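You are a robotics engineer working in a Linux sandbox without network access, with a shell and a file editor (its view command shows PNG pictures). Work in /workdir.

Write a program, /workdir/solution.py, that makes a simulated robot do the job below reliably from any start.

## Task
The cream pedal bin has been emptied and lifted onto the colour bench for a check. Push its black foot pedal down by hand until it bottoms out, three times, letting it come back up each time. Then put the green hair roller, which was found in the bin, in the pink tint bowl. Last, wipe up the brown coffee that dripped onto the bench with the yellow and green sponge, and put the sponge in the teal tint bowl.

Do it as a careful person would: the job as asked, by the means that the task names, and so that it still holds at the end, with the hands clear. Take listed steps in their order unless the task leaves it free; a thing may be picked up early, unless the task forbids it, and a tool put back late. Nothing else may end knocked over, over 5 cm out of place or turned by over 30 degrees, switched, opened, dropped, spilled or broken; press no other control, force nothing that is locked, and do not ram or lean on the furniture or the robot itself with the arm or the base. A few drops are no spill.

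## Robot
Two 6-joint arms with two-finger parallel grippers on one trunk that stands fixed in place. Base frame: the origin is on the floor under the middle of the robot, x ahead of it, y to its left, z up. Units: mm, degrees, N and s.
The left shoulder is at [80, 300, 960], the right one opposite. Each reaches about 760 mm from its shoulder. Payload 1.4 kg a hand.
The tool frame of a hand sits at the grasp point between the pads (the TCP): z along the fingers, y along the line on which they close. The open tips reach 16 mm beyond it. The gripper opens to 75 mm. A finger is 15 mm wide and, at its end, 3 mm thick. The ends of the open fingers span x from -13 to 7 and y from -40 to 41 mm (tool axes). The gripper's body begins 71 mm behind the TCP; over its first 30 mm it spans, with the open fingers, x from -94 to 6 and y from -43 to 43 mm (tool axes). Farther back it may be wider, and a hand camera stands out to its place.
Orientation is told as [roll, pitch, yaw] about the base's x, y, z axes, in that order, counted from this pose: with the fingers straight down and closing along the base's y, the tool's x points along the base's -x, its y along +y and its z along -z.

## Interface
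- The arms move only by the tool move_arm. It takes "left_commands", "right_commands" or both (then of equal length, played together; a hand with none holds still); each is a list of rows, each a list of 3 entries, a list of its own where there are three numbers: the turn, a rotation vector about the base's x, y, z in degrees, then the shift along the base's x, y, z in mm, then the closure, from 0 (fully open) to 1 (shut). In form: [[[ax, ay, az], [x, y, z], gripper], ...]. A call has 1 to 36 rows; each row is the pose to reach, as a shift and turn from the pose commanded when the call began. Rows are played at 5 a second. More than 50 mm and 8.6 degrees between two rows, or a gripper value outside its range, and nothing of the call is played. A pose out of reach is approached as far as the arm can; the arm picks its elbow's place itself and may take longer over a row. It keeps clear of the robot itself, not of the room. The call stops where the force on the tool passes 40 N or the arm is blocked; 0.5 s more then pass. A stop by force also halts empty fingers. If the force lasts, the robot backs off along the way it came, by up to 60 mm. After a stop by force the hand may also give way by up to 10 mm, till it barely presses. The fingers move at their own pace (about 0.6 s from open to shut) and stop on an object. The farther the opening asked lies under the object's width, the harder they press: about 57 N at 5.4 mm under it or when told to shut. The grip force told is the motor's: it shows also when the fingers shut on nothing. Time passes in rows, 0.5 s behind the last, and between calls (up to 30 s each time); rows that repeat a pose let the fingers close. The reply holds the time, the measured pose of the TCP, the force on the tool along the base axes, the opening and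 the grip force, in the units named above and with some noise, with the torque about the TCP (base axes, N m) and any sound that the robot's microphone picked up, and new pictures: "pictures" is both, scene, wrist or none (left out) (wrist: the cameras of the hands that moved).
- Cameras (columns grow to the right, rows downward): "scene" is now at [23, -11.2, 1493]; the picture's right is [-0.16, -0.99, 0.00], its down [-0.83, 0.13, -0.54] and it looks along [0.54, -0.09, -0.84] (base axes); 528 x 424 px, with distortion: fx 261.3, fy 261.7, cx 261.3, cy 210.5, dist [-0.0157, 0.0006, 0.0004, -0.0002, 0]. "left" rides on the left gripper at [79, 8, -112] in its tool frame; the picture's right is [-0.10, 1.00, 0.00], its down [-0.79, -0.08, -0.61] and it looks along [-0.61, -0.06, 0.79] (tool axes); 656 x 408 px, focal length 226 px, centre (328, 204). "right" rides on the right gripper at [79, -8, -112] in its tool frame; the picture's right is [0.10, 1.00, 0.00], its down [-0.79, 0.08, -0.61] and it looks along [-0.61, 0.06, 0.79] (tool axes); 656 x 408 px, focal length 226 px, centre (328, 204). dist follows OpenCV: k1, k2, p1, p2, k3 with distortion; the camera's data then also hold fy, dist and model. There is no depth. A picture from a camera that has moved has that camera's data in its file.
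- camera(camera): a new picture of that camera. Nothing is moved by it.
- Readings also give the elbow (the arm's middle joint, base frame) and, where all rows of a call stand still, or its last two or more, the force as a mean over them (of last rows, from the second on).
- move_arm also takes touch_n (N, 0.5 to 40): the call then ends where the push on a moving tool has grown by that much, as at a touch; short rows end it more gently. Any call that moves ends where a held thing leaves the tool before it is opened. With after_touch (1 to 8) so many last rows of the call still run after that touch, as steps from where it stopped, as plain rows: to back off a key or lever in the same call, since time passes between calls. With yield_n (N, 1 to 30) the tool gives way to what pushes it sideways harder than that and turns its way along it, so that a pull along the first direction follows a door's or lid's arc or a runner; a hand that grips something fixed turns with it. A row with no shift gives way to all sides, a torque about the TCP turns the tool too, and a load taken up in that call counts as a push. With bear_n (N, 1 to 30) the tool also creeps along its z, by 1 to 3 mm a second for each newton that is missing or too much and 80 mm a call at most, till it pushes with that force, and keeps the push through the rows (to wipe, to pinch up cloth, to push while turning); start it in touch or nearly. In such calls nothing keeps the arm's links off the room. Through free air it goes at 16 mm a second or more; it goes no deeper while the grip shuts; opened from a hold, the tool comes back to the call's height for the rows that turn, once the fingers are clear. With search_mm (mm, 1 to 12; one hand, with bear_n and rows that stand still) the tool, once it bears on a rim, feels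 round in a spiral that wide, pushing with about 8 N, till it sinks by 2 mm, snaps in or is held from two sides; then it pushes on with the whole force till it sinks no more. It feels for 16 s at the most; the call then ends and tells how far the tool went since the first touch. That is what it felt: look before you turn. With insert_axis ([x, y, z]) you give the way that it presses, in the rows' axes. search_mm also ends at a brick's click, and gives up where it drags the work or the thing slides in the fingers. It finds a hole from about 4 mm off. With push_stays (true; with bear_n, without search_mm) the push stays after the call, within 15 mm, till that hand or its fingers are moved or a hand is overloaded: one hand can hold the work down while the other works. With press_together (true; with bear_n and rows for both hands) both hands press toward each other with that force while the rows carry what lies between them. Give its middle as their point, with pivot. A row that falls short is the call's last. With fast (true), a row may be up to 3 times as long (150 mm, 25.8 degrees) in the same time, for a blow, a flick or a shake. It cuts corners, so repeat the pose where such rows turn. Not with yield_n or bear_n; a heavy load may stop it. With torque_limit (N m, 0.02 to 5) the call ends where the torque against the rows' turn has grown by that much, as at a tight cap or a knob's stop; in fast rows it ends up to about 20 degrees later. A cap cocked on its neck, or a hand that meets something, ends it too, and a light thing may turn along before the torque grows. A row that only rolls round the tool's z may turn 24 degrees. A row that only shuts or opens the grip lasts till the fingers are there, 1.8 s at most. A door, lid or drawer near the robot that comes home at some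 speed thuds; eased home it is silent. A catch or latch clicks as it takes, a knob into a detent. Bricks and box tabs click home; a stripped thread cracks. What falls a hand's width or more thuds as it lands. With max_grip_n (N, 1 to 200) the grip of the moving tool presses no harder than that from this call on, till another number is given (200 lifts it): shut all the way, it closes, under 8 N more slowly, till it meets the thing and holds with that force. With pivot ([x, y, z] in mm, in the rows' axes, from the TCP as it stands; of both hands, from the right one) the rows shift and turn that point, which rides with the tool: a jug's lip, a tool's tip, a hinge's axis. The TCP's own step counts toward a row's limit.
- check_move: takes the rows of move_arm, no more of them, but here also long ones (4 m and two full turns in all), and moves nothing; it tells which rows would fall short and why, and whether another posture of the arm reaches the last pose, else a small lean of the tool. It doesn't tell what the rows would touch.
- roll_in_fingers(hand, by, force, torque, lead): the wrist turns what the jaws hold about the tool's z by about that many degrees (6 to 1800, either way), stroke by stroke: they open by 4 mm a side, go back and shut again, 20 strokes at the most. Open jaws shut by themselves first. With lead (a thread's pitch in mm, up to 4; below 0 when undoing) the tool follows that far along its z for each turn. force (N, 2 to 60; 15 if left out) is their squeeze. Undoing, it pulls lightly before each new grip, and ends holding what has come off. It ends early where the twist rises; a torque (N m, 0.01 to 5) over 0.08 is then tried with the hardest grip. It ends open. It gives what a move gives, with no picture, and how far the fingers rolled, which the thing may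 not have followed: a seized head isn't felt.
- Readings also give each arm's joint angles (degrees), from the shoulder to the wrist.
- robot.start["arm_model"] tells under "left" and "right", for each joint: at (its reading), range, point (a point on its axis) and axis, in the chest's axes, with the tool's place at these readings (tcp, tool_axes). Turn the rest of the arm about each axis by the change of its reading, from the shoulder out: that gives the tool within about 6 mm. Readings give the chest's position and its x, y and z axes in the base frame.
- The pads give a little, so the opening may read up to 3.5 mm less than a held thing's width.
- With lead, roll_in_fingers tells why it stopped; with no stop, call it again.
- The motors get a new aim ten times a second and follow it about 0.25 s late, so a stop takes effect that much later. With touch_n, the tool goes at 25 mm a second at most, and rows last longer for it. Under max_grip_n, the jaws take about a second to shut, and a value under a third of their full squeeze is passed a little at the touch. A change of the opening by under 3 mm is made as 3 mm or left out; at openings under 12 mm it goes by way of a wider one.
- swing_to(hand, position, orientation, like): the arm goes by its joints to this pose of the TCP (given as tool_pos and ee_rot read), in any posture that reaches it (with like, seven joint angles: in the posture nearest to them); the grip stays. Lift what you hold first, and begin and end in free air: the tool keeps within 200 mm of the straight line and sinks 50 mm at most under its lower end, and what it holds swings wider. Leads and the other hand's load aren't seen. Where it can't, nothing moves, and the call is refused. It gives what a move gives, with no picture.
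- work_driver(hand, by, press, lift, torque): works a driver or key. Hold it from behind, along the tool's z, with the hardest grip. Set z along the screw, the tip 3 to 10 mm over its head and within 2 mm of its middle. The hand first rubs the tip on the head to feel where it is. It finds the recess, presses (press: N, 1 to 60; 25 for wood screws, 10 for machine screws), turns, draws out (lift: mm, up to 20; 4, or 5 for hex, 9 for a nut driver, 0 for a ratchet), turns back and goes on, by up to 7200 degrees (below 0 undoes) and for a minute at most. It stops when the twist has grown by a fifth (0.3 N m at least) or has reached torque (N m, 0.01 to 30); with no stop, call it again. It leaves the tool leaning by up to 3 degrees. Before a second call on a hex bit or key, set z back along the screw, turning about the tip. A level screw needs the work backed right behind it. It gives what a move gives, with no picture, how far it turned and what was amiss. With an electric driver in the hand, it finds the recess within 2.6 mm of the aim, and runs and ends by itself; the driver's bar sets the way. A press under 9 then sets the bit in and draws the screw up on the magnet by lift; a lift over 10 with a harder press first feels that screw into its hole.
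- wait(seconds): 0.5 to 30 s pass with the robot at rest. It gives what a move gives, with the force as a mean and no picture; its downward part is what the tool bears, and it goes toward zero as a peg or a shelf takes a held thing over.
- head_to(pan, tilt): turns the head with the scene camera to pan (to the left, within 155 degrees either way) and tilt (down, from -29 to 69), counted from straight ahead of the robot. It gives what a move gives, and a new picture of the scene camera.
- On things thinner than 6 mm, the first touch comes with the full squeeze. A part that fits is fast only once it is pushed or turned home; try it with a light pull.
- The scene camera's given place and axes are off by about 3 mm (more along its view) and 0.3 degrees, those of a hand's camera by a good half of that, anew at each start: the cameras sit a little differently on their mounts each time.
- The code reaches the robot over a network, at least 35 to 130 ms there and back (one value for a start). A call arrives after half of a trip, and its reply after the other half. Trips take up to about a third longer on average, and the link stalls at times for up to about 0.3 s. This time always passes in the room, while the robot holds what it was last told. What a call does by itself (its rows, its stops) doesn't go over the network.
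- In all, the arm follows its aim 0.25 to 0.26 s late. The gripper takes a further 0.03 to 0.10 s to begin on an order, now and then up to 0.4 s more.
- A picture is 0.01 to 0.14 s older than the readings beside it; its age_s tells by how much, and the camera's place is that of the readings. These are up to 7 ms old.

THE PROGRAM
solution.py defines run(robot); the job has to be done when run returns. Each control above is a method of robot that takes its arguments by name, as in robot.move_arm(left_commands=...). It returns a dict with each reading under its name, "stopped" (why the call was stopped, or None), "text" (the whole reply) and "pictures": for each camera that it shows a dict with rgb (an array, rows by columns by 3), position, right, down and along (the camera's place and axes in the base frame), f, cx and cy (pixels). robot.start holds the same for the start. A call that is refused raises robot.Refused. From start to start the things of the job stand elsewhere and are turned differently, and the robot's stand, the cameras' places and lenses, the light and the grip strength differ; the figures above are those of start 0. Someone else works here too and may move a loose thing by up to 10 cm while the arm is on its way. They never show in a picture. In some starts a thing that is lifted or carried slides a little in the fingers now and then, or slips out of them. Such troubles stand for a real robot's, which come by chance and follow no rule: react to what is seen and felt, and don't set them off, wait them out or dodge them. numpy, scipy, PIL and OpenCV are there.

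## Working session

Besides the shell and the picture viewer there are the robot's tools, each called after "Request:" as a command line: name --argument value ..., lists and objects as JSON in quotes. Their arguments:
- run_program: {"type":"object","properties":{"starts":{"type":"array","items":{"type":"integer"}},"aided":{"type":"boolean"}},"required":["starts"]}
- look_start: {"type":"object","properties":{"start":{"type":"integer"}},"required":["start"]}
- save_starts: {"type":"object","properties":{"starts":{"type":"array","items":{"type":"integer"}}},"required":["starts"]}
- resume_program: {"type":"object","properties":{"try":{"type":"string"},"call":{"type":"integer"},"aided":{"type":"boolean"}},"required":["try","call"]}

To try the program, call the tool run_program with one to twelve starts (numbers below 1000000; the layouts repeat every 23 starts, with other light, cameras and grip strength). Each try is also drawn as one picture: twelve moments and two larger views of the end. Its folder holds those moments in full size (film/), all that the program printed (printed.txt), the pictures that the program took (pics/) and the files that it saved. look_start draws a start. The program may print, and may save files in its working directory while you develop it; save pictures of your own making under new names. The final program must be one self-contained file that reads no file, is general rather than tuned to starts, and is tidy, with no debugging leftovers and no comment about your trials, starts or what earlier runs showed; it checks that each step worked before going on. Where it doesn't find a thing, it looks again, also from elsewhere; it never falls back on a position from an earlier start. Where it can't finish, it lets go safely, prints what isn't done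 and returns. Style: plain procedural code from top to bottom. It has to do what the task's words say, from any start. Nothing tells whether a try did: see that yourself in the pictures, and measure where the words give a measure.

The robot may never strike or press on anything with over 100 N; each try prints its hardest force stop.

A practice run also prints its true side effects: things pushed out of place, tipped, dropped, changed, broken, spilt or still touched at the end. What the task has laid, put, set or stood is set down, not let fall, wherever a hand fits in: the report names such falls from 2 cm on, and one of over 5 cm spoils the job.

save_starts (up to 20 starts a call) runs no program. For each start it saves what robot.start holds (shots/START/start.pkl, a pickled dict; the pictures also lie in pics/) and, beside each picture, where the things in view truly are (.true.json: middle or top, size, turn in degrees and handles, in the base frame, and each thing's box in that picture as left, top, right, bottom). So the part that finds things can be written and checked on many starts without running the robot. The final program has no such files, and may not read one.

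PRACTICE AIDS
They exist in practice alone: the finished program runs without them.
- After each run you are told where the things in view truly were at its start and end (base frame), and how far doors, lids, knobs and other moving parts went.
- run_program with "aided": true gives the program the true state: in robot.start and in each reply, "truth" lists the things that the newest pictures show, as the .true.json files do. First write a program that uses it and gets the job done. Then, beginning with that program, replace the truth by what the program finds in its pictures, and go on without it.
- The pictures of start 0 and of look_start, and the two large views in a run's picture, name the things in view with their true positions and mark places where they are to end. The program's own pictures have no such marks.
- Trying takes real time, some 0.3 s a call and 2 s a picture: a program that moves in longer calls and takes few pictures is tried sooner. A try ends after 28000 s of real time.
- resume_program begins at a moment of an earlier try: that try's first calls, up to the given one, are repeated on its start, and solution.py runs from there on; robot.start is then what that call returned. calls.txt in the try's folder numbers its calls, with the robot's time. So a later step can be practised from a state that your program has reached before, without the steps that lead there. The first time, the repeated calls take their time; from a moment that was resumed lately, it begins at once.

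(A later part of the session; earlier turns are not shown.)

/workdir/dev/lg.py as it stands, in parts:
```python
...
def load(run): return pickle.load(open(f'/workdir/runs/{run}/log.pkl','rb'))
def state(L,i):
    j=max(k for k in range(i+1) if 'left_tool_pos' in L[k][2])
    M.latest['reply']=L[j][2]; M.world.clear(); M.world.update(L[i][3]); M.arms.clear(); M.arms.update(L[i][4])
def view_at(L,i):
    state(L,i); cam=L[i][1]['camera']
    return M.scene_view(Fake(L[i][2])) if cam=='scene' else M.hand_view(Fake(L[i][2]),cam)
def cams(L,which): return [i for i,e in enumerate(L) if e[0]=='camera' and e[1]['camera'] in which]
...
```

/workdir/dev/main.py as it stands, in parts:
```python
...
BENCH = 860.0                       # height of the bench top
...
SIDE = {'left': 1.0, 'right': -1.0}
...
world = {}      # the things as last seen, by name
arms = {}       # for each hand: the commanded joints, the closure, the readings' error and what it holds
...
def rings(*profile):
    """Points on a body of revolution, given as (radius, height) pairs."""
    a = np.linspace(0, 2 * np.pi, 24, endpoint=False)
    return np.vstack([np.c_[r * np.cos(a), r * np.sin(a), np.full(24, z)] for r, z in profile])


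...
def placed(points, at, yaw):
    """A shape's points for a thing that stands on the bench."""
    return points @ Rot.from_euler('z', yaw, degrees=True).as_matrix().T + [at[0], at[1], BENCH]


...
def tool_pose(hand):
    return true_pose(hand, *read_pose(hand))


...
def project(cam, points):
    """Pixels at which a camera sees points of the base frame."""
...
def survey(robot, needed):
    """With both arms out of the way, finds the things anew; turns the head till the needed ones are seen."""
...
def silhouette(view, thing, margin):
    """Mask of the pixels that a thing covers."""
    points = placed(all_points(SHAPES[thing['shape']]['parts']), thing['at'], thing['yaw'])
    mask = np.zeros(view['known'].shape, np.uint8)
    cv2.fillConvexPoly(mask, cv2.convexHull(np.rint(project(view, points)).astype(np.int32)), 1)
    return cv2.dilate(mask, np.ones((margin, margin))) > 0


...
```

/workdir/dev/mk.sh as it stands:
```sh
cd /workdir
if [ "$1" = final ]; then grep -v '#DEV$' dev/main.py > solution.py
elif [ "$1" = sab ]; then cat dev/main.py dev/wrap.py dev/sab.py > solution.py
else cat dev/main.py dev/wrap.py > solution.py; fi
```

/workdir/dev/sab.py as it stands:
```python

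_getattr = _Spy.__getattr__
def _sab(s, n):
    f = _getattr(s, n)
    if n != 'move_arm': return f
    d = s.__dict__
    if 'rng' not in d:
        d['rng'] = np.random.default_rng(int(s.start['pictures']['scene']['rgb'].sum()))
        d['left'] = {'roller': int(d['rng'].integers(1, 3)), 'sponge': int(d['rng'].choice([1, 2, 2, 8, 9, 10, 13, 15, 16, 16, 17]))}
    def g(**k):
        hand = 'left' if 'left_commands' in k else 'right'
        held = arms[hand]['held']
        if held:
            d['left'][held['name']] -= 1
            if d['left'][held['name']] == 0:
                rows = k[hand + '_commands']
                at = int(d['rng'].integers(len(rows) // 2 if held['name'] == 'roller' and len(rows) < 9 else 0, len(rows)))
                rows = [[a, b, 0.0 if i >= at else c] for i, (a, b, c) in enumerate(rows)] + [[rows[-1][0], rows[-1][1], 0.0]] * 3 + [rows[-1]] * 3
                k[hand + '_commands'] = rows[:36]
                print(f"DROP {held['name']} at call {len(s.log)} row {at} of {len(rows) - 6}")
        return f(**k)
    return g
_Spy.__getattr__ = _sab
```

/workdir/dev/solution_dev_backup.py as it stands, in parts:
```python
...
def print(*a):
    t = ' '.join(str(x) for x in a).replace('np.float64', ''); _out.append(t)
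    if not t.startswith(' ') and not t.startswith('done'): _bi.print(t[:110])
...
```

Request:
run_program --starts '[104,109,110,111,113,114,115,116]' --aided true

```text
start 104: the program ran to its end; ended at 235 s after 124 calls; force stops 0; side effects: none; picture: runs/029_start104/film.png
truly, at the start (base frame, mm): pedal middle [501.0, 45.0, 899.0], turned to -0.0 degrees (shut 0.0, open 6.0); hair roller middle [475.0, -85.0, 887.0], turned 153.0 degrees; tint bowl middle [476.0, -223.0, 888.0], turned -180.0 degrees; sponge middle [454.0, 184.0, 876.0]; tint bowl middle [661.0, 252.0, 888.0], turned -90.0 degrees; tint brush middle [454.0, 580.0, 863.0], turned 0.0 degrees; tint bowl middle [661.0, 432.0, 888.0], turned -90.0 degrees; kitchen scale tare button middle [613.0, 555.0, 879.0], slid to -0.0 (shut 0.0, open 2.0); middle right top colour drawer middle [547.0, -368.0, 660.0], slid to 0.0 (shut 0.0, open 352.0); pedal bin middle [651.0, 45.0, 1032.0], turned -90.0 degrees; tint brush middle [454.0, 650.0, 863.0], turned 0.0 degrees; kitchen scale middle [699.0, 610.0, 869.0], turned -90.0 degrees; middle left colour door middle [388.0, 227.0, 458.0], turned to 0.0 degrees (shut 0.0, open 100.0); hair tress middle [744.0, -272.0, 863.0], its own corners [[615.0, -229.0, 863.0], [613.0, -304.0, 863.0], [873.0, -309.0, 863.0], [874.0, -234.0, 863.0]], 100% lying open; hair tress middle [744.0, -372.0, 863.0], its own corners [[615.0, -329.0, 863.0], [613.0, -404.0, 863.0], [873.0, -409.0, 863.0], [874.0, -334.0, 864.0]], 100% lying open
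truly, at the end (base frame, mm): pedal middle [501.0, 45.0, 899.0], turned to -0.0 degrees (shut 0.0, open 6.0); hair roller middle [496.0, -224.0, 891.0], turned 167.0 degrees; tint bowl middle [476.0, -223.0, 888.0], turned -180.0 degrees; sponge middle [662.0, 270.0, 899.0]; tint bowl middle [662.0, 251.0, 888.0], turned -89.0 degrees; tint brush middle [454.0, 580.0, 863.0], turned 0.0 degrees; tint brush middle [454.0, 650.0, 863.0], turned 0.0 degrees; paddle brush middle [420.0, -826.0, 874.0], turned -93.0 degrees; colour cream tube middle [496.0, 790.0, 869.0], turned -90.0 degrees
truly, parts that move: pedal turns from 0 (shut) to 6 (open) degrees: -0 at the start, -0 to 6.5 on the way, -0 at the end; kitchen scale tare button slides from 0 (shut) to 2 (open) mm: -0 at the start, -0 to -0 on the way, -0 at the end; middle right top colour drawer slides from 0 (shut) to 352 (open) mm: 0 at the start, 0 to 0 on the way, 0 at the end; middle left colour door turns from 0 (shut) to 100 (open) degrees: 0 at the start, 0 to 0 on the way, 0 at the end; pedal bin lid turns from 0 (shut) to 94 (open) degrees: -0 at the start, -0 to 33 on the way, -0 at the end; wringer crank turns from 0 (shut) to 360 (open) degrees: 0 at the start, 0 to 0 on the way, 0 at the end; 30 vol developer pump slides from 0 (shut) to 13 (open) mm: -0 at the start, -0 to -0 on the way, -0 at the end; foil feed button slides from 0 (shut) to 3 (open) mm: -0 at the start, -0 to -0 on the way, -0 at the end

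start 109: the program ran to its end; ended at 247 s after 125 calls; force stops 0; side effects: none; picture: runs/029_start109/film.png
truly, at the start (base frame, mm): pedal middle [611.0, -29.0, 899.0], turned to -0.0 degrees (shut 0.0, open 6.0); hair roller middle [585.0, -150.0, 887.0], turned 59.0 degrees; tint bowl middle [573.0, -286.0, 888.0], turned -171.0 degrees; sponge middle [532.0, 77.0, 876.0]; tint bowl middle [739.0, 189.0, 888.0], turned -179.0 degrees; tint brush middle [565.0, 506.0, 863.0], turned 0.0 degrees; tint brush middle [565.0, 576.0, 863.0], turned 0.0 degrees; middle right top colour drawer middle [647.0, -418.0, 660.0], slid to 0.0 (shut 0.0, open 352.0); kitchen scale tare button middle [724.0, 481.0, 879.0], slid to -0.0 (shut 0.0, open 2.0); tint bowl middle [772.0, 358.0, 888.0], turned -90.0 degrees; hair tress middle [844.0, -322.0, 863.0], its own corners [[715.0, -279.0, 863.0], [713.0, -354.0, 863.0], [973.0, -359.0, 863.0], [974.0, -284.0, 863.0]], 100% lying open
truly, at the end (base frame, mm): pedal middle [611.0, -29.0, 899.0], turned to -0.0 degrees (shut 0.0, open 6.0); hair roller middle [592.0, -284.0, 891.0], turned 75.0 degrees; tint bowl middle [573.0, -286.0, 888.0], turned -171.0 degrees; sponge middle [745.0, 202.0, 899.0]; tint bowl middle [725.0, 201.0, 888.0], turned -179.0 degrees; tint brush middle [565.0, 576.0, 863.0], turned 0.0 degrees; tint brush middle [565.0, 506.0, 863.0], turned 0.0 degrees
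truly, parts that move: pedal turns from 0 (shut) to 6 (open) degrees: -0 at the start, -0 to 6.5 on the way, -0 at the end; middle right top colour drawer slides from 0 (shut) to 352 (open) mm: 0 at the start, 0 to 0 on the way, 0 at the end; kitchen scale tare button slides from 0 (shut) to 2 (open) mm: -0 at the start, -0 to -0 on the way, -0 at the end; pedal bin lid turns from 0 (shut) to 94 (open) degrees: -0 at the start, -0 to 30.4 on the way, -0 at the end; 30 vol developer pump slides from 0 (shut) to 13 (open) mm: -0 at the start, -0 to -0 on the way, -0 at the end; middle left colour door turns from 0 (shut) to 100 (open) degrees: 0 at the start, 0 to 0 on the way, 0 at the end; wringer crank turns from 0 (shut) to 360 (open) degrees: 0 at the start, 0 to 0 on the way, 0 at the end; 20 vol developer pump slides from 0 (shut) to 13 (open) mm: -0 at the start, -0 to -0 on the way, -0 at the end

start 110: the program ran to its end; ended at 282 s after 143 calls; force stops 0; side effects: none; picture: runs/029_start110/film.png
truly, at the start (base frame, mm): pedal middle [561.0, 30.0, 899.0], turned to -0.0 degrees (shut 0.0, open 6.0); hair roller middle [515.0, -65.0, 887.0], turned -145.0 degrees; tint bowl middle [531.0, -322.0, 888.0], turned -149.0 degrees; sponge middle [523.0, 98.0, 876.0]; tint bowl middle [722.0, 237.0, 888.0], turned -90.0 degrees; tint brush middle [515.0, 565.0, 863.0], turned 0.0 degrees; middle right top colour drawer middle [597.0, -368.0, 660.0], slid to 0.0 (shut 0.0, open 352.0); tint bowl middle [722.0, 417.0, 888.0], turned -90.0 degrees; tint brush middle [515.0, 635.0, 863.0], turned 0.0 degrees; kitchen scale tare button middle [674.0, 540.0, 879.0], slid to -0.0 (shut 0.0, open 2.0); hair tress middle [794.0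, -272.0, 863.0], its own corners [[665.0, -229.0, 863.0], [663.0, -304.0, 863.0], [923.0, -309.0, 863.0], [924.0, -234.0, 863.0]], 100% lying open; hair tress middle [794.0, -372.0, 863.0], its own corners [[665.0, -329.0, 863.0], [663.0, -404.0, 863.0], [923.0, -409.0, 863.0], [924.0, -334.0, 864.0]], 100% lying open; hair tress middle [794.0, -172.0, 863.0], its own corners [[665.0, -129.0, 863.0], [663.0, -204.0, 864.0], [922.0, -209.0, 863.0], [924.0, -134.0, 863.0]], 100% lying open; pedal bin middle [711.0, 30.0, 1032.0], turned -90.0 degrees; middle left colour door middle [438.0, 227.0, 458.0], turned to 0.0 degrees (shut 0.0, open 100.0)
truly, at the end (base frame, mm): pedal middle [561.0, 30.0, 899.0], turned to -0.0 degrees (shut 0.0, open 6.0); hair roller middle [546.0, -316.0, 891.0], turned 179.0 degrees; tint bowl middle [531.0, -322.0, 888.0], turned -149.0 degrees; sponge middle [712.0, 255.0, 900.0]; tint bowl middle [714.0, 237.0, 888.0], turned -82.0 degrees; tint brush middle [515.0, 565.0, 863.0], turned 0.0 degrees; tint brush middle [515.0, 635.0, 863.0], turned 0.0 degrees; paddle brush middle [470.0, -826.0, 874.0], turned -93.0 degrees
truly, parts that move: pedal turns from 0 (shut) to 6 (open) degrees: -0 at the start, -0 to 6.5 on the way, -0 at the end; middle right top colour drawer slides from 0 (shut) to 352 (open) mm: 0 at the start, 0 to 0 on the way, 0 at the end; kitchen scale tare button slides from 0 (shut) to 2 (open) mm: -0 at the start, -0 to -0 on the way, -0 at the end; middle left colour door turns from 0 (shut) to 100 (open) degrees: 0 at the start, 0 to 0 on the way, 0 at the end; pedal bin lid turns from 0 (shut) to 94 (open) degrees: -0 at the start, -0 to 21.7 on the way, -0 at the end; 30 vol developer pump slides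 from 0 (shut) to 13 (open) mm: -0 at the start, -0 to -0 on the way, -0 at the end; flat iron arm turns from 9 (shut) to 0 (open) degrees: 9 at the start, 9 to 9 on the way, 9 at the end; wringer crank turns from 0 (shut) to 360 (open) degrees: 0 at the start, 0 to 0 on the way, 0 at the end

start 111: the program ran to its end; ended at 240 s after 118 calls; force stops 0; side effects: none; picture: runs/029_start111/film.png
truly, at the start (base frame, mm): pedal middle [511.0, 54.0, 899.0], turned to -0.0 degrees (shut 0.0, open 6.0); hair roller middle [469.0, 4.0, 887.0], turned 165.0 degrees; tint bowl middle [515.0, -229.0, 888.0], turned -4.0 degrees; sponge middle [421.0, 234.0, 876.0]; tint bowl middle [672.0, 261.0, 888.0], turned -90.0 degrees; middle right top colour drawer middle [547.0, -368.0, 660.0], slid to 0.0 (shut 0.0, open 352.0); tint brush middle [465.0, 589.0, 863.0], turned 0.0 degrees; tint bowl middle [672.0, 441.0, 888.0], turned -90.0 degrees; tint brush middle [465.0, 659.0, 863.0], turned 0.0 degrees; kitchen scale tare button middle [624.0, 564.0, 879.0], slid to -0.0 (shut 0.0, open 2.0); pedal bin middle [661.0, 54.0, 1032.0], turned -90.0 degrees; hair tress middle [744.0, -272.0, 863.0], its own corners [[615.0, -229.0, 863.0], [613.0, -304.0, 863.0], [873.0, -309.0, 863.0], [874.0, -234.0, 863.0]], 100% lying open; middle left colour door middle [388.0, 227.0, 458.0], turned to 0.0 degrees (shut 0.0, open 100.0); hair tress middle [744.0, -372.0, 863.0], its own corners [[615.0, -329.0, 863.0], [613.0, -404.0, 863.0], [873.0, -409.0, 863.0], [874.0, -334.0, 864.0]], 100% lying open
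truly, at the end (base frame, mm): pedal middle [511.0, 54.0, 899.0], turned to -0.0 degrees (shut 0.0, open 6.0); hair roller middle [501.0, -228.0, 891.0], turned 131.0 degrees; tint bowl middle [515.0, -229.0, 888.0], turned -4.0 degrees; sponge middle [673.0, 278.0, 897.0]; tint bowl middle [673.0, 260.0, 888.0], turned -90.0 degrees; tint brush middle [465.0, 589.0, 863.0], turned 0.0 degrees; tint brush middle [465.0, 659.0, 863.0], turned 0.0 degrees; colour cream tube middle [496.0, 790.0, 869.0], turned -90.0 degrees; paddle brush middle [420.0, -826.0, 874.0], turned -93.0 degrees
truly, parts that move: pedal turns from 0 (shut) to 6 (open) degrees: -0 at the start, -0 to 6.5 on the way, -0 at the end; middle right top colour drawer slides from 0 (shut) to 352 (open) mm: 0 at the start, 0 to 0 on the way, 0 at the end; kitchen scale tare button slides from 0 (shut) to 2 (open) mm: -0 at the start, -0 to -0 on the way, -0 at the end; middle left colour door turns from 0 (shut) to 100 (open) degrees: 0 at the start, 0 to 0 on the way, 0 at the end; pedal bin lid turns from 0 (shut) to 94 (open) degrees: -0 at the start, -0 to 28.7 on the way, -0 at the end; 30 vol developer pump slides from 0 (shut) to 13 (open) mm: -0 at the start, -0 to -0 on the way, -0 at the end; foil feed button slides from 0 (shut) to 3 (open) mm: -0 at the start, -0 to -0 on the way, -0 at the end; wringer crank turns from 0 (shut) to 360 (open) degrees: 0 at the start, 0 to 0 on the way, 0 at the end

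start 113: the program ran to its end; ended at 235 s after 119 calls; force stops 0; side effects: none; picture: runs/029_start113/film.png
truly, at the start (base frame, mm): pedal middle [546.0, -55.0, 899.0], turned to -0.0 degrees (shut 0.0, open 6.0); hair roller middle [473.0, -223.0, 887.0], turned 108.0 degrees; tint bowl middle [572.0, -394.0, 888.0], turned -88.0 degrees; sponge middle [549.0, 131.0, 876.0]; tint bowl middle [706.0, 152.0, 888.0], turned -90.0 degrees; tint brush middle [499.0, 480.0, 863.0], turned 0.0 degrees; tint brush middle [499.0, 550.0, 863.0], turned 0.0 degrees; tint bowl middle [706.0, 332.0, 888.0], turned -90.0 degrees; middle right top colour drawer middle [597.0, -468.0, 660.0], slid to 0.0 (shut 0.0, open 352.0); pedal bin middle [696.0, -55.0, 1032.0], turned -90.0 degrees; hair tress middle [794.0, -272.0, 863.0], its own corners [[665.0, -229.0, 863.0], [663.0, -304.0, 864.0], [922.0, -309.0, 863.0], [924.0, -234.0, 863.0]], 100% lying open; hair tress middle [794.0, -372.0, 863.0], its own corners [[665.0, -329.0, 863.0], [663.0, -404.0, 863.0], [923.0, -409.0, 863.0], [924.0, -334.0, 863.0]], 100% lying open; kitchen scale middle [744.0, 510.0, 869.0], turned -90.0 degrees; hair tress middle [794.0, -472.0, 863.0], its own corners [[665.0, -429.0, 863.0], [663.0, -504.0, 863.0], [923.0, -509.0, 863.0], [924.0, -434.0, 864.0]], 100% lying open
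truly, at the end (base frame, mm): pedal middle [546.0, -55.0, 899.0], turned to -0.0 degrees (shut 0.0, open 6.0); hair roller middle [567.0, -378.0, 891.0], turned 90.0 degrees; tint bowl middle [572.0, -394.0, 888.0], turned -88.0 degrees; sponge middle [705.0, 168.0, 899.0]; tint bowl middle [705.0, 151.0, 888.0], turned -90.0 degrees; tint brush middle [499.0, 550.0, 863.0], turned 0.0 degrees; tint brush middle [499.0, 480.0, 863.0], turned 0.0 degrees; colour cream tube middle [546.0, 690.0, 869.0], turned -90.0 degrees; colour cream tube middle [546.0, 745.0, 869.0], turned -90.0 degrees
truly, parts that move: pedal turns from 0 (shut) to 6 (open) degrees: -0 at the start, -0 to 6.5 on the way, -0 at the end; middle right top colour drawer slides from 0 (shut) to 352 (open) mm: 0 at the start, 0 to 0 on the way, 0 at the end; wringer crank turns from 0 (shut) to 360 (open) degrees: 0 at the start, 0 to 0 on the way, 0 at the end; pedal bin lid turns from 0 (shut) to 94 (open) degrees: -0 at the start, -0 to 24.6 on the way, -0 at the end; 30 vol developer pump slides from 0 (shut) to 13 (open) mm: -0 at the start, -0 to -0 on the way, -0 at the end; flat iron arm turns from 9 (shut) to 0 (open) degrees: 9 at the start, 9 to 9 on the way, 9 at the end; foil feed button slides from 0 (shut) to 3 (open) mm: -0 at the start, -0 to -0 on the way, -0 at the end; 20 vol developer pump slides from 0 (shut) to 13 (open) mm: -0 at the start, -0 to -0 on the way, -0 at the end

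start 114: the program ran to its end; ended at 255 s after 128 calls; force stops 0; side effects: none; picture: runs/029_start114/film.png
truly, at the start (base frame, mm): pedal middle [561.0, 12.0, 899.0], turned to -0.0 degrees (shut 0.0, open 6.0); hair roller middle [496.0, -130.0, 887.0], turned 149.0 degrees; tint bowl middle [545.0, -323.0, 888.0], turned -173.0 degrees; sponge middle [516.0, 126.0, 876.0]; tint bowl middle [722.0, 219.0, 888.0], turned -90.0 degrees; tint brush middle [515.0, 547.0, 863.0], turned 0.0 degrees; middle right top colour drawer middle [597.0, -418.0, 660.0], slid to 0.0 (shut 0.0, open 352.0); tint bowl middle [722.0, 399.0, 888.0], turned -90.0 degrees; tint brush middle [515.0, 617.0, 863.0], turned 0.0 degrees; kitchen scale tare button middle [674.0, 522.0, 879.0], slid to -0.0 (shut 0.0, open 2.0); hair tress middle [794.0, -322.0, 863.0], its own corners [[665.0, -279.0, 863.0], [663.0, -354.0, 863.0], [923.0, -359.0, 863.0], [924.0, -284.0, 863.0]], 100% lying open; hair tress middle [794.0, -222.0, 863.0], its own corners [[665.0, -179.0, 863.0], [663.0, -254.0, 864.0], [922.0, -259.0, 863.0], [924.0, -184.0, 863.0]], 100% lying open; hair tress middle [794.0, -422.0, 863.0], its own corners [[665.0, -379.0, 863.0], [663.0, -454.0, 863.0], [923.0, -459.0, 863.0], [924.0, -384.0, 864.0]], 100% lying open; pedal bin middle [711.0, 12.0, 1032.0], turned -90.0 degrees
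truly, at the end (base frame, mm): pedal middle [561.0, 12.0, 899.0], turned to -0.0 degrees (shut 0.0, open 6.0); hair roller middle [564.0, -323.0, 891.0], turned 122.0 degrees; tint bowl middle [545.0, -323.0, 888.0], turned -173.0 degrees; sponge middle [721.0, 236.0, 900.0]; tint bowl middle [720.0, 218.0, 888.0], turned -89.0 degrees; tint brush middle [515.0, 547.0, 863.0], turned 0.0 degrees; tint brush middle [515.0, 617.0, 863.0], turned 0.0 degrees; colour cream tube middle [546.0, 740.0, 869.0], turned -90.0 degrees
truly, parts that move: pedal turns from 0 (shut) to 6 (open) degrees: -0 at the start, -0 to 6.5 on the way, -0 at the end; middle right top colour drawer slides from 0 (shut) to 352 (open) mm: 0 at the start, 0 to 0 on the way, 0 at the end; kitchen scale tare button slides from 0 (shut) to 2 (open) mm: -0 at the start, -0 to -0 on the way, -0 at the end; pedal bin lid turns from 0 (shut) to 94 (open) degrees: -0 at the start, -0 to 25.1 on the way, -0 at the end; 30 vol developer pump slides from 0 (shut) to 13 (open) mm: -0 at the start, -0 to -0 on the way, -0 at the end; foil feed button slides from 0 (shut) to 3 (open) mm: -0 at the start, -0 to -0 on the way, -0 at the end; flat iron arm turns from 9 (shut) to 0 (open) degrees: 9 at the start, 9 to 9 on the way, 9 at the end; middle left colour door turns from 0 (shut) to 100 (open) degrees: 0 at the start, 0 to 0 on the way, 0 at the end

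start 115: the program ran to its end; ended at 249 s after 126 calls; force stops 0; side effects: none; picture: runs/029_start115/film.png
truly, at the start (base frame, mm): pedal middle [575.0, -5.0, 899.0], turned to -0.0 degrees (shut 0.0, open 6.0); hair roller middle [545.0, -81.0, 887.0], turned 69.0 degrees; tint bowl middle [487.0, -342.0, 888.0], turned -24.0 degrees; sponge middle [514.0, 82.0, 876.0]; tint bowl middle [722.0, 216.0, 888.0], turned 179.0 degrees; tint brush middle [528.0, 530.0, 863.0], turned 0.0 degrees; tint brush middle [528.0, 600.0, 863.0], turned 0.0 degrees; tint bowl middle [735.0, 382.0, 888.0], turned -90.0 degrees; kitchen scale tare button middle [687.0, 505.0, 879.0], slid to -0.0 (shut 0.0, open 2.0); middle right top colour drawer middle [597.0, -418.0, 660.0], slid to 0.0 (shut 0.0, open 352.0); middle left colour door middle [438.0, 177.0, 458.0], turned to 0.0 degrees (shut 0.0, open 100.0)
truly, at the end (base frame, mm): pedal middle [575.0, -5.0, 899.0], turned to -0.0 degrees (shut 0.0, open 6.0); hair roller middle [476.0, -336.0, 891.0], turned 26.0 degrees; tint bowl middle [488.0, -342.0, 888.0], turned -24.0 degrees; sponge middle [739.0, 218.0, 900.0]; tint bowl middle [720.0, 217.0, 888.0], turned -180.0 degrees; tint brush middle [528.0, 530.0, 863.0], turned 0.0 degrees; tint brush middle [528.0, 600.0, 863.0], turned 0.0 degrees; colour cream tube middle [546.0, 740.0, 869.0], turned -90.0 degrees
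truly, parts that move: pedal turns from 0 (shut) to 6 (open) degrees: -0 at the start, -0 to 6.5 on the way, -0 at the end; kitchen scale tare button slides from 0 (shut) to 2 (open) mm: -0 at the start, -0 to -0 on the way, -0 at the end; middle right top colour drawer slides from 0 (shut) to 352 (open) mm: 0 at the start, 0 to 0 on the way, 0 at the end; middle left colour door turns from 0 (shut) to 100 (open) degrees: 0 at the start, 0 to 0 on the way, 0 at the end; pedal bin lid turns from 0 (shut) to 94 (open) degrees: -0 at the start, -0 to 41.8 on the way, -0 at the end; 30 vol developer pump slides from 0 (shut) to 13 (open) mm: -0 at the start, -0 to -0 on the way, -0 at the end; foil feed button slides from 0 (shut) to 3 (open) mm: -0 at the start, -0 to -0 on the way, -0 at the end; wringer crank turns from 0 (shut) to 360 (open) degrees: 0 at the start, 0 to 0 on the way, 0 at the end

start 116: the program ran to its end; ended at 235 s after 121 calls; force stops 0; side effects: none; picture: runs/029_start116/film.png
truly, at the start (base frame, mm): pedal middle [561.0, -5.0, 899.0], turned to -0.0 degrees (shut 0.0, open 6.0); hair roller middle [483.0, -86.0, 887.0], turned 1.0 degrees; tint bowl middle [492.0, -300.0, 888.0], turned 73.0 degrees; sponge middle [488.0, 144.0, 876.0]; tint bowl middle [722.0, 202.0, 888.0], turned -90.0 degrees; tint brush middle [515.0, 530.0, 863.0], turned 0.0 degrees; tint brush middle [515.0, 600.0, 863.0], turned 0.0 degrees; tint bowl middle [722.0, 382.0, 888.0], turned -90.0 degrees; kitchen scale tare button middle [674.0, 505.0, 879.0], slid to -0.0 (shut 0.0, open 2.0); middle right top colour drawer middle [597.0, -418.0, 660.0], slid to 0.0 (shut 0.0, open 352.0); pedal bin middle [711.0, -5.0, 1032.0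], turned -90.0 degrees; kitchen scale middle [760.0, 560.0, 869.0], turned -90.0 degrees; middle left colour door middle [438.0, 177.0, 458.0], turned to 0.0 degrees (shut 0.0, open 100.0)
truly, at the end (base frame, mm): pedal middle [561.0, -5.0, 899.0], turned to -0.0 degrees (shut 0.0, open 6.0); hair roller middle [488.0, -318.0, 891.0], turned -27.0 degrees; tint bowl middle [492.0, -300.0, 888.0], turned 73.0 degrees; sponge middle [723.0, 219.0, 900.0]; tint bowl middle [722.0, 202.0, 888.0], turned -90.0 degrees; tint brush middle [515.0, 530.0, 863.0], turned 0.0 degrees; tint brush middle [515.0, 600.0, 863.0], turned 0.0 degrees; colour cream tube middle [546.0, 740.0, 869.0], turned -90.0 degrees
truly, parts that move: pedal turns from 0 (shut) to 6 (open) degrees: -0 at the start, -0 to 6.5 on the way, -0 at the end; kitchen scale tare button slides from 0 (shut) to 2 (open) mm: -0 at the start, -0 to -0 on the way, -0 at the end; middle right top colour drawer slides from 0 (shut) to 352 (open) mm: 0 at the start, 0 to 0 on the way, 0 at the end; middle left colour door turns from 0 (shut) to 100 (open) degrees: 0 at the start, 0 to 0 on the way, 0 at the end; pedal bin lid turns from 0 (shut) to 94 (open) degrees: -0 at the start, -0 to 37.8 on the way, -0 at the end; 30 vol developer pump slides from 0 (shut) to 13 (open) mm: -0 at the start, -0 to -0 on the way, -0 at the end; wringer crank turns from 0 (shut) to 360 (open) degrees: 0 at the start, 0 to 0 on the way, 0 at the end; 20 vol developer pump slides from 0 (shut) to 13 (open) mm: -0 at the start, -0 to -0 on the way, -0 at the end
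```

```bash
cd /workdir && for s in 104 109 110 111 113 114 115 116; do echo "== $s"; grep -E "changed|foam|moved|clings|not |askew|done|DONE|cpu|brownness|lies_in" runs/029_start$s/dev.txt | tr '\n' ';' | sed 's/   */ /g'; echo; done
```

```text
== 104
 changed 0; changed 3; changed 0; changed 0; foam 3714 [57. 58.]; lies_in roller 1.0 0.1269199676637025; changed 0; changed 0; brownness 0.013 1.0 False; foam 11658 [75. 78.]; lies_in sponge 1.0 0.4690909090909091; brownness 0.004 1.0 False; lies_in roller 1.0 0.12611156022635409;done: press the pedal three times;done: put the roller in the pink bowl;done: wipe up the coffee;done: put the sponge in the teal bowl; cpu 13;
== 109
 changed 0; changed 8; changed 0; changed 0; foam 4828 [64. 64.]; lies_in roller 1.0 0.1503823279524214; changed 0; changed 0; brownness 0.019 1.0 False; foam 10100 [57. 40.]; lies_in sponge 1.0 0.5766509433962265; brownness 0.006 1.0 False; lies_in roller 1.0 0.15;done: press the pedal three times;done: put the roller in the pink bowl;done: wipe up the coffee;done: put the sponge in the teal bowl; cpu 14;
== 110
 changed 0; changed 0; foam 9934 [55. 54.]; changed 0; changed 0; changed 0; changed 0; foam 3821 [57. 60.]; lies_in roller 1.0 0.14357262103505844; changed 0; changed 0; brownness 0.009 1.0 False; foam 15548 [55. 50.]; lies_in sponge 1.0 0.5236938031591738; brownness 0.005 1.0 False; lies_in roller 1.0 0.14524207011686144;done: press the pedal three times;done: put the roller in the pink bowl;done: wipe up the coffee;done: put the sponge in the teal bowl; cpu 17;
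== 111
 changed 0; changed 0; changed 0; changed 0; foam 4833 [74. 75.]; lies_in roller 1.0 0.12771739130434784; changed 0; changed 0; brownness 0.014 1.0 False; foam 13528 [55. 57.]; lies_in sponge 1.0 0.46862483311081443; brownness 0.005 1.0 False; lies_in roller 1.0 0.12727272727272726;done: press the pedal three times;done: put the roller in the pink bowl;done: wipe up the coffee;done: put the sponge in the teal bowl; cpu 14;
== 113
 changed 0; changed 0; changed 0; changed 0; foam 4226 [68. 68.]; lies_in roller 1.0 0.13757861635220126; changed 0; changed 0; brownness 0.011 1.0 False; foam 15407 [58. 61.]; lies_in sponge 1.0 0.5083857442348009; brownness 0.01 1.0 False; lies_in roller 1.0 0.14150943396226415;done: press the pedal three times;done: put the roller in the pink bowl;done: wipe up the coffee;done: put the sponge in the teal bowl; cpu 14;
== 114
 changed 0; changed 0; changed 0; changed 0; foam 3924 [61. 62.]; lies_in roller 1.0 0.13808664259927797; changed 0; changed 0; brownness 0.006 1.0 False; foam 15005 [66. 71.]; lies_in sponge 1.0 0.5291073738680466; brownness 0.007 1.0 False; lies_in roller 1.0 0.14259927797833935;done: press the pedal three times;done: put the roller in the pink bowl;done: wipe up the coffee;done: put the sponge in the teal bowl; cpu 13;
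== 115
 changed 0; changed 0; changed 0; changed 0; foam 4349 [63. 62.]; lies_in roller 1.0 0.13666121112929625; changed 0; changed 0; brownness 0.006 1.0 False; foam 11185 [58. 51.]; lies_in sponge 1.0 0.5135135135135135; brownness 0.005 1.0 False; lies_in roller 1.0 0.1363265306122449;done: press the pedal three times;done: put the roller in the pink bowl;done: wipe up the coffee;done: put the sponge in the teal bowl; cpu 14;
== 116
 changed 0; changed 0; changed 0; changed 0; foam 3680 [55. 55.]; lies_in roller 1.0 0.13664596273291926; changed 0; changed 0; brownness 0.011 1.0 False; foam 13938 [60. 65.]; lies_in sponge 1.0 0.4788732394366197; brownness 0.01 1.0 False; lies_in roller 1.0 0.14127423822714683;done: press the pedal three times;done: put the roller in the pink bowl;done: wipe up the coffee;done: put the sponge in the teal bowl; cpu 14;
```

```bash
cd /workdir && tail -42 runs/029_start109/dev.txt; ls runs/029_start109/pics | tail -12; echo; tail -32 runs/029_start110/dev.txt
```

```text
   wipe height 1.5580664352638678
      T 98 187.1 sponge [546, 235, 877] None
      T 99 194.9 sponge [597, 291, 877] None
      T 100 195.7 sponge [601, 305, 877] None
      T 101 197.9 sponge [605, 318, 911] None
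   wipe plan (-15, 35, (80.0), (110.0))
      T 102 199.2 sponge [590, 317, 909] None
      T 103 200.9 sponge [591, 317, 880] None
      T 104 202.7 sponge [591, 318, 878] None
   wipe height 0.958066435263845
      T 105 210.5 sponge [547, 236, 877] None
      T 106 218.3 sponge [597, 291, 877] None
      T 107 219.3 sponge [601, 305, 877] None
      T 108 221.5 sponge [604, 316, 910] None
      T 109 223.6 sponge [553, 397, 911] None
   brownness 0.019 1.0 False
   sits 0.71 slid [0.3 4.1 0.9] middle [ 6.7  0.  13.9] tilt 40 grip 32.8 9.3
   bowl plan (0, 0, 18, 22, 21, array([740., 196., 915.]))
      T 112 227.9 sponge [694, 192, 981] None
   sight teal bowl overlap 0.94 shift [ 4.1 -6.3 -8. ] turn [8.2 5.5 2.3] dyaw -2.0
   bowl plan (0, 0, 10, 16, 24, array([742., 196., 914.]))
      T 114 230.1 sponge [743, 191, 974] None
   sight teal bowl overlap 0.96 shift [ 1.6 -8.  -5.1] turn [5.7 5.8 2.2] dyaw -0.1
      T 116 232.7 sponge [748, 196, 925] None
      T 116 232.7 teal [738, 190, 888] 0
      T 117 233.6 sponge [748, 196, 922] None
      T 117 233.6 teal [737, 191, 888] 0
      T 118 235.6 sponge [747, 197, 896] None
      T 118 235.6 teal [728, 195, 888] 0
      T 119 237.4 sponge [746, 202, 901] None
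      T 119 237.4 teal [726, 200, 890] 3
      T 120 239.2 sponge [745, 202, 899] None
      T 120 239.2 teal [725, 201, 888] 0
   foam 10100 [57. 40.]
   lies_in sponge 1.0 0.5766509433962265
   brownness 0.006 1.0 False
   lies_in roller 1.0 0.15
done: press the pedal three times
done: put the roller in the pink bowl
done: wipe up the coffee
done: put the sponge in the teal bowl
 cpu 14
134_left.json
134_left.png
136_left.json
136_left.png
138_left.json
138_left.png
146_left.json
146_left.png
148_scene.json
148_scene.png
149_scene.json
149_scene.png

      T 121 237.9 sponge [528, 372, 919] None
      T 122 239.5 sponge [526, 372, 887] None
      T 123 241.3 sponge [521, 371, 877] None
   wipe height -4.728665044804416
      T 124 249.2 sponge [517, 291, 876] None
      T 125 257.0 sponge [538, 355, 876] None
      T 126 257.8 sponge [537, 367, 876] None
      T 127 259.8 sponge [539, 375, 915] None
      T 128 261.6 sponge [506, 452, 918] None
   brownness 0.009 1.0 False
   sits 0.79 slid [0.8 3.1 1. ] middle [ 5.2  0.  10.3] tilt 40 grip 33.0 11.1
   bowl plan (0, 0, 8, 14, 30, array([719., 255., 910.]))
      T 131 265.5 sponge [662, 259, 980] None
   sight teal bowl overlap 0.94 shift [4.4 4.6 1.3] turn [ 4.6 -0.8 -3.3] dyaw 0.1
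   bowl plan (0, 0, 10, 14, 30, array([718., 256., 910.]))
      T 133 267.6 sponge [719, 250, 973] None
      T 134 None sponge [720, 250, 973] None
   sight teal bowl overlap 0.99 shift [5.1 2.4 3.2] turn [ 4.7 -0.8 -3.4] dyaw 2.0
      T 135 270.0 sponge [721, 249, 921] None
      T 136 271.2 sponge [720, 250, 897] None
      T 137 273.1 sponge [713, 254, 900] None
      T 137 273.1 teal [714, 237, 888] 0
      T 138 274.5 sponge [712, 255, 900] None
   foam 15548 [55. 50.]
   lies_in sponge 1.0 0.5236938031591738
   brownness 0.005 1.0 False
   lies_in roller 1.0 0.14524207011686144
done: press the pedal three times
done: put the roller in the pink bowl
done: wipe up the coffee
done: put the sponge in the teal bowl
 cpu 17
```

View /workdir/runs/029_start109/film.png

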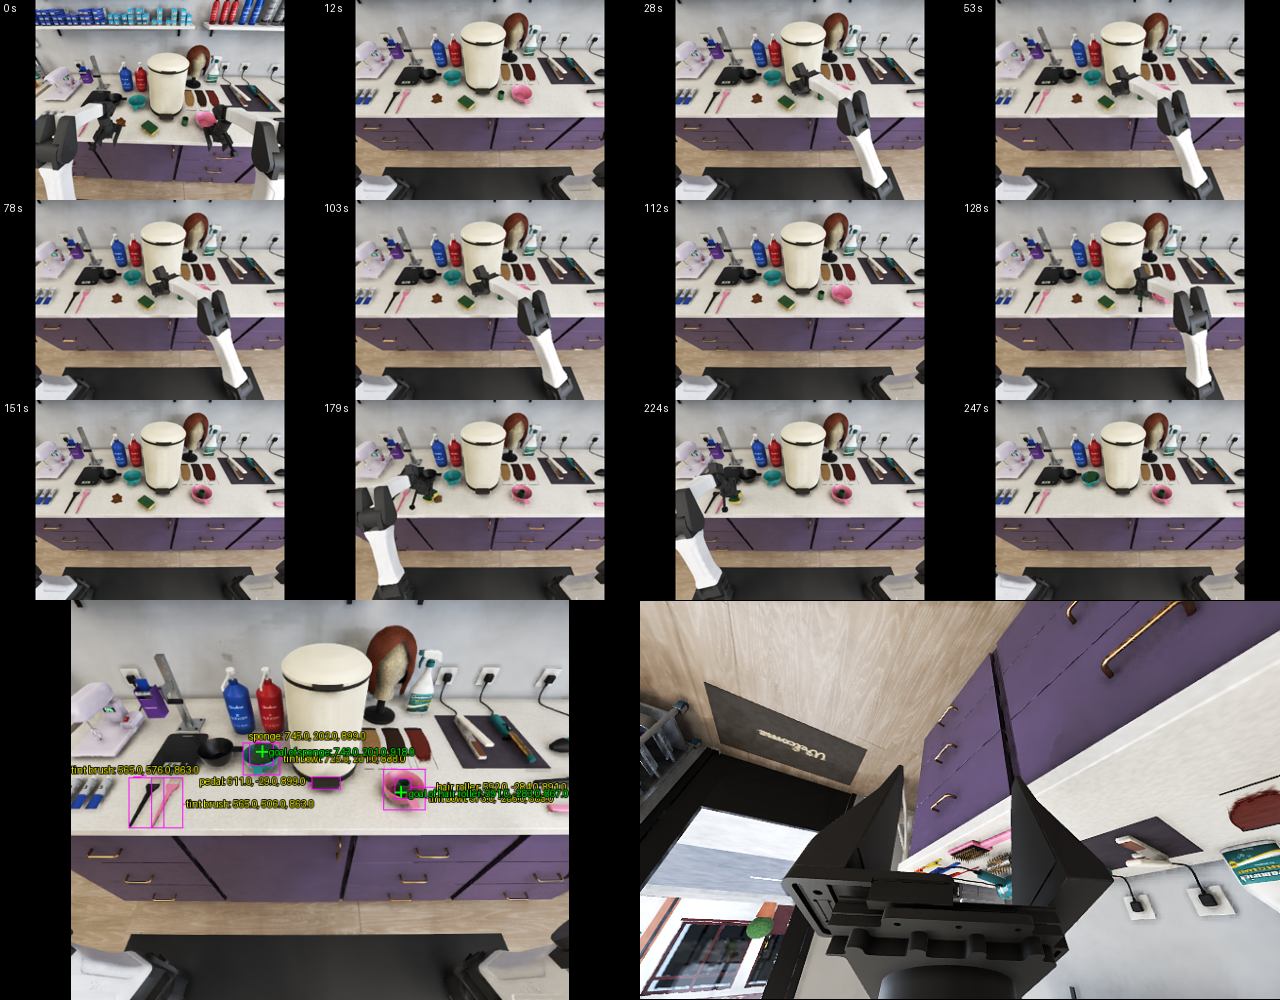

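```bash
cd /workdir && export OMP_NUM_THREADS=1 && cat > dev/undchk.py <<'EOF'
import sys,glob; sys.path.insert(0,'/workdir/dev')
from lg import *
rng=np.random.default_rng(0)
for run in sorted(glob.glob('/workdir/runs/029_start*')):
    run=run.split('/')[-1]; L=load(run); out=[]; survey=None; ims=[]
    for i in cams(L,['scene']):
        state(L,i)
        if all(a['parked'] for a in M.arms.values()): survey=view_at(L,i); continue
        hand=[h for h in SIDE if not M.arms[h]['parked']][0]
        if M.arms[hand]['held']: continue
        now=view_at(L,i); p=tool_pose(hand)[0]
        if p[2]<BENCH+50: continue
        # skip the lid looks: only those followed by a move or hand picture at hover / above
        outline=project(now,placed(rings((260,0)),p,0))
        around=cv2.fillConvexPoly(np.zeros(now['known'].shape,np.uint8),outline.astype(np.int32),1)>0
        col=survey['green']|survey['yellow']|survey['teal']|survey['pink']
        res=[]
        for name,t in M.world.items():
            if name=='bin': continue
            d=np.linalg.norm(t['at']-p[:2])
            if d>230 or d<45: continue
            old=silhouette(survey,t,1)&col
            c=[]
            for dist in (40,70,100):
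                new_t=dict(t,at=t['at']+min(dist,d)*(p[:2]-t['at'])/d)
                new=silhouette(survey,new_t,1)
                ch=((new&survey['bare'])|(old&~new))&now['known']&around
                c.append(int(cv2.erode(ch.astype(np.uint8),np.ones((2,2))).sum()))
            res.append(f'{name}({d:.0f}):{c}')
        out.append(f'  {i} {hand} z{p[2]-BENCH:.0f} '+' '.join(res))
    print(run); print('\n'.join(out))
EOF
python dev/undchk.py
```

```text
029_start104
  9 left z107 sponge(133):[166, 288, 193] roller(140):[361, 239, 167]
  16 left z77 sponge(143):[169, 314, 319] roller(136):[374, 245, 167]
  29 left z83 sponge(140):[194, 336, 329] roller(139):[376, 262, 167]
  41 left z79 sponge(140):[186, 335, 326] roller(138):[376, 247, 167]
  53 left z76 sponge(139):[181, 320, 304] roller(139):[376, 256, 167]
  59 right z105 pink bowl(145):[357, 542, 623]
  63 right z80 pink bowl(141):[366, 564, 589]
  84 left z111 
  88 left z58 
029_start109
  9 right z108 sponge(113):[461, 723, 867] roller(119):[76, 58, 34]
  14 right z81 sponge(129):[635, 977, 932] roller(119):[29, 85, 45]
  27 right z83 sponge(131):[655, 1005, 954] roller(118):[43, 95, 44]
  38 right z79 sponge(131):[643, 982, 946] roller(117):[30, 89, 45]
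  51 right z85 sponge(130):[666, 1020, 987] roller(118):[48, 101, 45]
  57 right z108 pink bowl(141):[267, 450, 535] sponge(222):[608, 1019, 1238]
  61 right z81 pink bowl(133):[200, 375, 460]
  83 left z107 
  87 left z52 
029_start110
  8 left z106 roller(206):[410, 344, 289]
  14 left z53 roller(179):[410, 344, 289]
  33 left z105 roller(101):[218, 192, 192] sponge(194):[223, 490, 608]
  38 left z79 roller(105):[264, 207, 204] sponge(212):[176, 331, 457]
  51 left z78 roller(107):[274, 205, 197] sponge(210):[181, 348, 460]
  62 left z78 roller(108):[278, 206, 200] sponge(209):[181, 348, 462]
  73 left z79 roller(107):[267, 197, 201] sponge(210):[186, 357, 478]
  79 right z106 
  83 right z80 
  104 left z108 
  108 left z56 
029_start111
  9 left z109 sponge(181):[433, 793, 738] roller(55):[90, 95, 95]
  14 left z78 sponge(196):[526, 941, 899] roller(62):[104, 98, 98]
  28 left z78 sponge(196):[535, 967, 928] roller(62):[103, 96, 96]
  39 left z76 sponge(195):[535, 950, 908] roller(62):[95, 85, 85]
  50 left z76 sponge(195):[523, 940, 900] roller(63):[104, 95, 95]
  56 right z110 pink bowl(223):[132, 243, 232]
  60 right z81 
  81 left z107 
  85 left z57 
029_start113
  9 left z108 sponge(189):[0, 14, 107] roller(177):[494, 503, 364]
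  14 left z79 sponge(182):[0, 0, 85] roller(186):[500, 497, 436]
  27 left z81 sponge(181):[0, 2, 104] roller(188):[501, 505, 457]
  38 left z76 sponge(181):[0, 0, 76] roller(188):[501, 504, 442]
  49 left z78 sponge(181):[0, 0, 91] roller(188):[501, 505, 436]
  55 right z106 pink bowl(193):[25, 137, 341]
  59 right z79 pink bowl(184):[45, 96, 213]
  82 left z105 teal bowl(190):[10, 24, 83]
  86 left z57 teal bowl(165):[21, 22, 46]
029_start114
  9 left z108 sponge(110):[74, 166, 254] roller(148):[403, 324, 191]
  16 left z79 sponge(116):[187, 315, 406] roller(159):[393, 375, 235]
  29 left z77 sponge(115):[188, 326, 414] roller(160):[393, 378, 235]
  40 left z78 sponge(115):[187, 320, 393] roller(158):[391, 380, 223]
  54 left z82 sponge(115):[204, 344, 447] roller(160):[393, 380, 247]
  60 right z106 pink bowl(207):[136, 152, 262]
  64 right z78 pink bowl(202):[195, 263, 275]
  85 left z107 
  89 left z54 
029_start115
  9 right z115 sponge(94):[365, 584, 667] roller(74):[117, 126, 127]
  14 right z81 sponge(102):[456, 737, 660] roller(80):[139, 133, 126]
  28 right z81 sponge(106):[456, 762, 687] roller(72):[150, 143, 141]
  41 right z84 sponge(107):[462, 747, 670] roller(74):[144, 139, 139]
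  54 right z82 sponge(106):[455, 752, 682] roller(73):[150, 143, 143]
  60 right z109 sponge(182):[507, 829, 960]
  66 right z81 sponge(167):[501, 814, 874]
  87 left z103 
  91 left z54 
029_start116
  9 right z108 sponge(151):[634, 980, 1048] roller(83):[409, 290, 273]
  14 right z81 sponge(166):[669, 1070, 1176] roller(105):[407, 366, 279]
  28 right z77 sponge(166):[669, 1061, 1169] roller(105):[407, 366, 280]
  40 right z78 sponge(167):[669, 1064, 1171] roller(103):[408, 367, 277]
  52 right z81 sponge(167):[668, 1070, 1177] roller(105):[396, 364, 280]
  58 right z106 pink bowl(221):[214, 290, 488]
  62 right z78 sponge(229):[590, 1145, 1272]
  83 left z107 
  88 left z59 
```

```bash
cd /workdir && sh dev/mk.sh final && python -m py_compile solution.py && wc -l solution.py && awk 'length>120{print FILENAME": "FNR": "length}' solution.py; grep -n -i -E "DEV|truth|open\(|pickle|start [0-9]|trial" solution.py; python -m pyflakes solution.py 2>/dev/null; python - <<'EOF'
import ast
src=open('/workdir/solution.py').read(); t=ast.parse(src)
names=[n.id for n in ast.walk(t) if isinstance(n,ast.Name) and isinstance(n.ctx,ast.Load)]
for n in t.body:
    if isinstance(n,ast.FunctionDef):
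        if n.name not in names and n.name!='run': print('unused fn',n.name)
        st={m.id for m in ast.walk(n) if isinstance(m,ast.Name) and isinstance(m.ctx,ast.Store)}|{a.arg for a in n.args.args}
        ld={m.id for m in ast.walk(n) if isinstance(m,ast.Name) and isinstance(m.ctx,ast.Load)}
        if st-ld-{'_'}: print(n.name,'unused',st-ld-{'_'})
    if isinstance(n,ast.Assign):
        for m in ast.walk(n.targets[0]):
            if isinstance(m,ast.Name) and m.id not in names: print('unused const',m.id)
EOF
grep -n "#" solution.py | grep -v -- "-----" ; cp solution.py dev/final_v2.py; cp dev/main.py dev/main_v2.py; md5sum solution.py
```

```text
1183 solution.py
714:def lid_is_open(robot):
735:    return needed if clicked or lid_is_open(robot) else None
745:        if not lid_is_open(robot):
778:            return came_up or not lid_is_open(robot)
14:BENCH = 860.0                       # height of the bench top
16:DOWN = np.diag([-1.0, 1.0, -1.0])   # tool axes with the fingers straight down
20:WRIST_POINT = np.array([-44.0, 0.0, -166.3])        # in the tool frame
21:STIFFNESS = np.array([80, 80, 80, 10, 10, 10])      # of the joints, N m per radian
26:BIN_MIDDLE = np.array([150.0, 0.0, 0.0])            # from the pedal, which is the bin's origin
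28:BOWL_INSIDE = (40, 50, 57, 64), (4, 14, 32, BOWL_HEIGHT)    # radii and heights
29:HOVER = BENCH + 105.0               # the empty fingers pass over all low things at this height
31:CARRIER = {'roller': 'right', 'sponge': 'left'}     # the hand on the side of the thing's bowl
33:world = {}      # the things as last seen, by name
34:arms = {}       # for each hand: the commanded joints, the closure, the readings' error and what it holds
35:latest = {}     # the last reply, the last survey picture, the coffee's points and the like
68:# parts: convex pieces with their colour; solids: (middle x, half x, half y, rounding, top);
69:# pinch and squeeze: the opening that is asked for to hold the thing, and the most force for it
354:    back_cost = 3 if arms[hand]['held'] else 1          # what is carried is to stay over the bench
506:    colours = [colour for _, colour in SHAPES[name]['parts']]       # the first must show: green alone is no sponge
522:    if best is None and name.endswith('bowl') and name in world:        # little shows of a bowl that is filled
586:    black = (view['dark'] & (view['tone'].max(2) < 0.29)).astype(np.uint8)      # without the shadows seen close up
655:    lean = {'roller': 1.0, 'sponge': 3.0}.get(name, 2.0)       # a small thing tells little about the hand's lean
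662:        arm['doubts'] += 1          # if that goes on after new looks, the hand is farther off than is usual
856:        if len(blob) > 7000 and gaps.min() < 35:        # near the camera, and at a tip
1019:        stand_off = 50 if arms[hand]['held']['name'] == 'sponge' else 0     # the sponge would hide the bowl
1076:    overexposed = np.percentile(sample(view, view['rgb'], grid)[bench][:, 0], 80) > 252    # shade then looks warm
1146:            take_anew = stops == 4 and attempt < 4          # the wiping keeps being cut short with this grip
1174:        if done['put the roller in the pink bowl']:         # it has to be there still at the end
78e009ecbfa01f1dd15b26474224d05b  solution.py
```

Request:
run_program --starts '[4,8]'

```text
start 4: the simulator could not run this start; take another

start 8: the simulator could not run this start; take another
```

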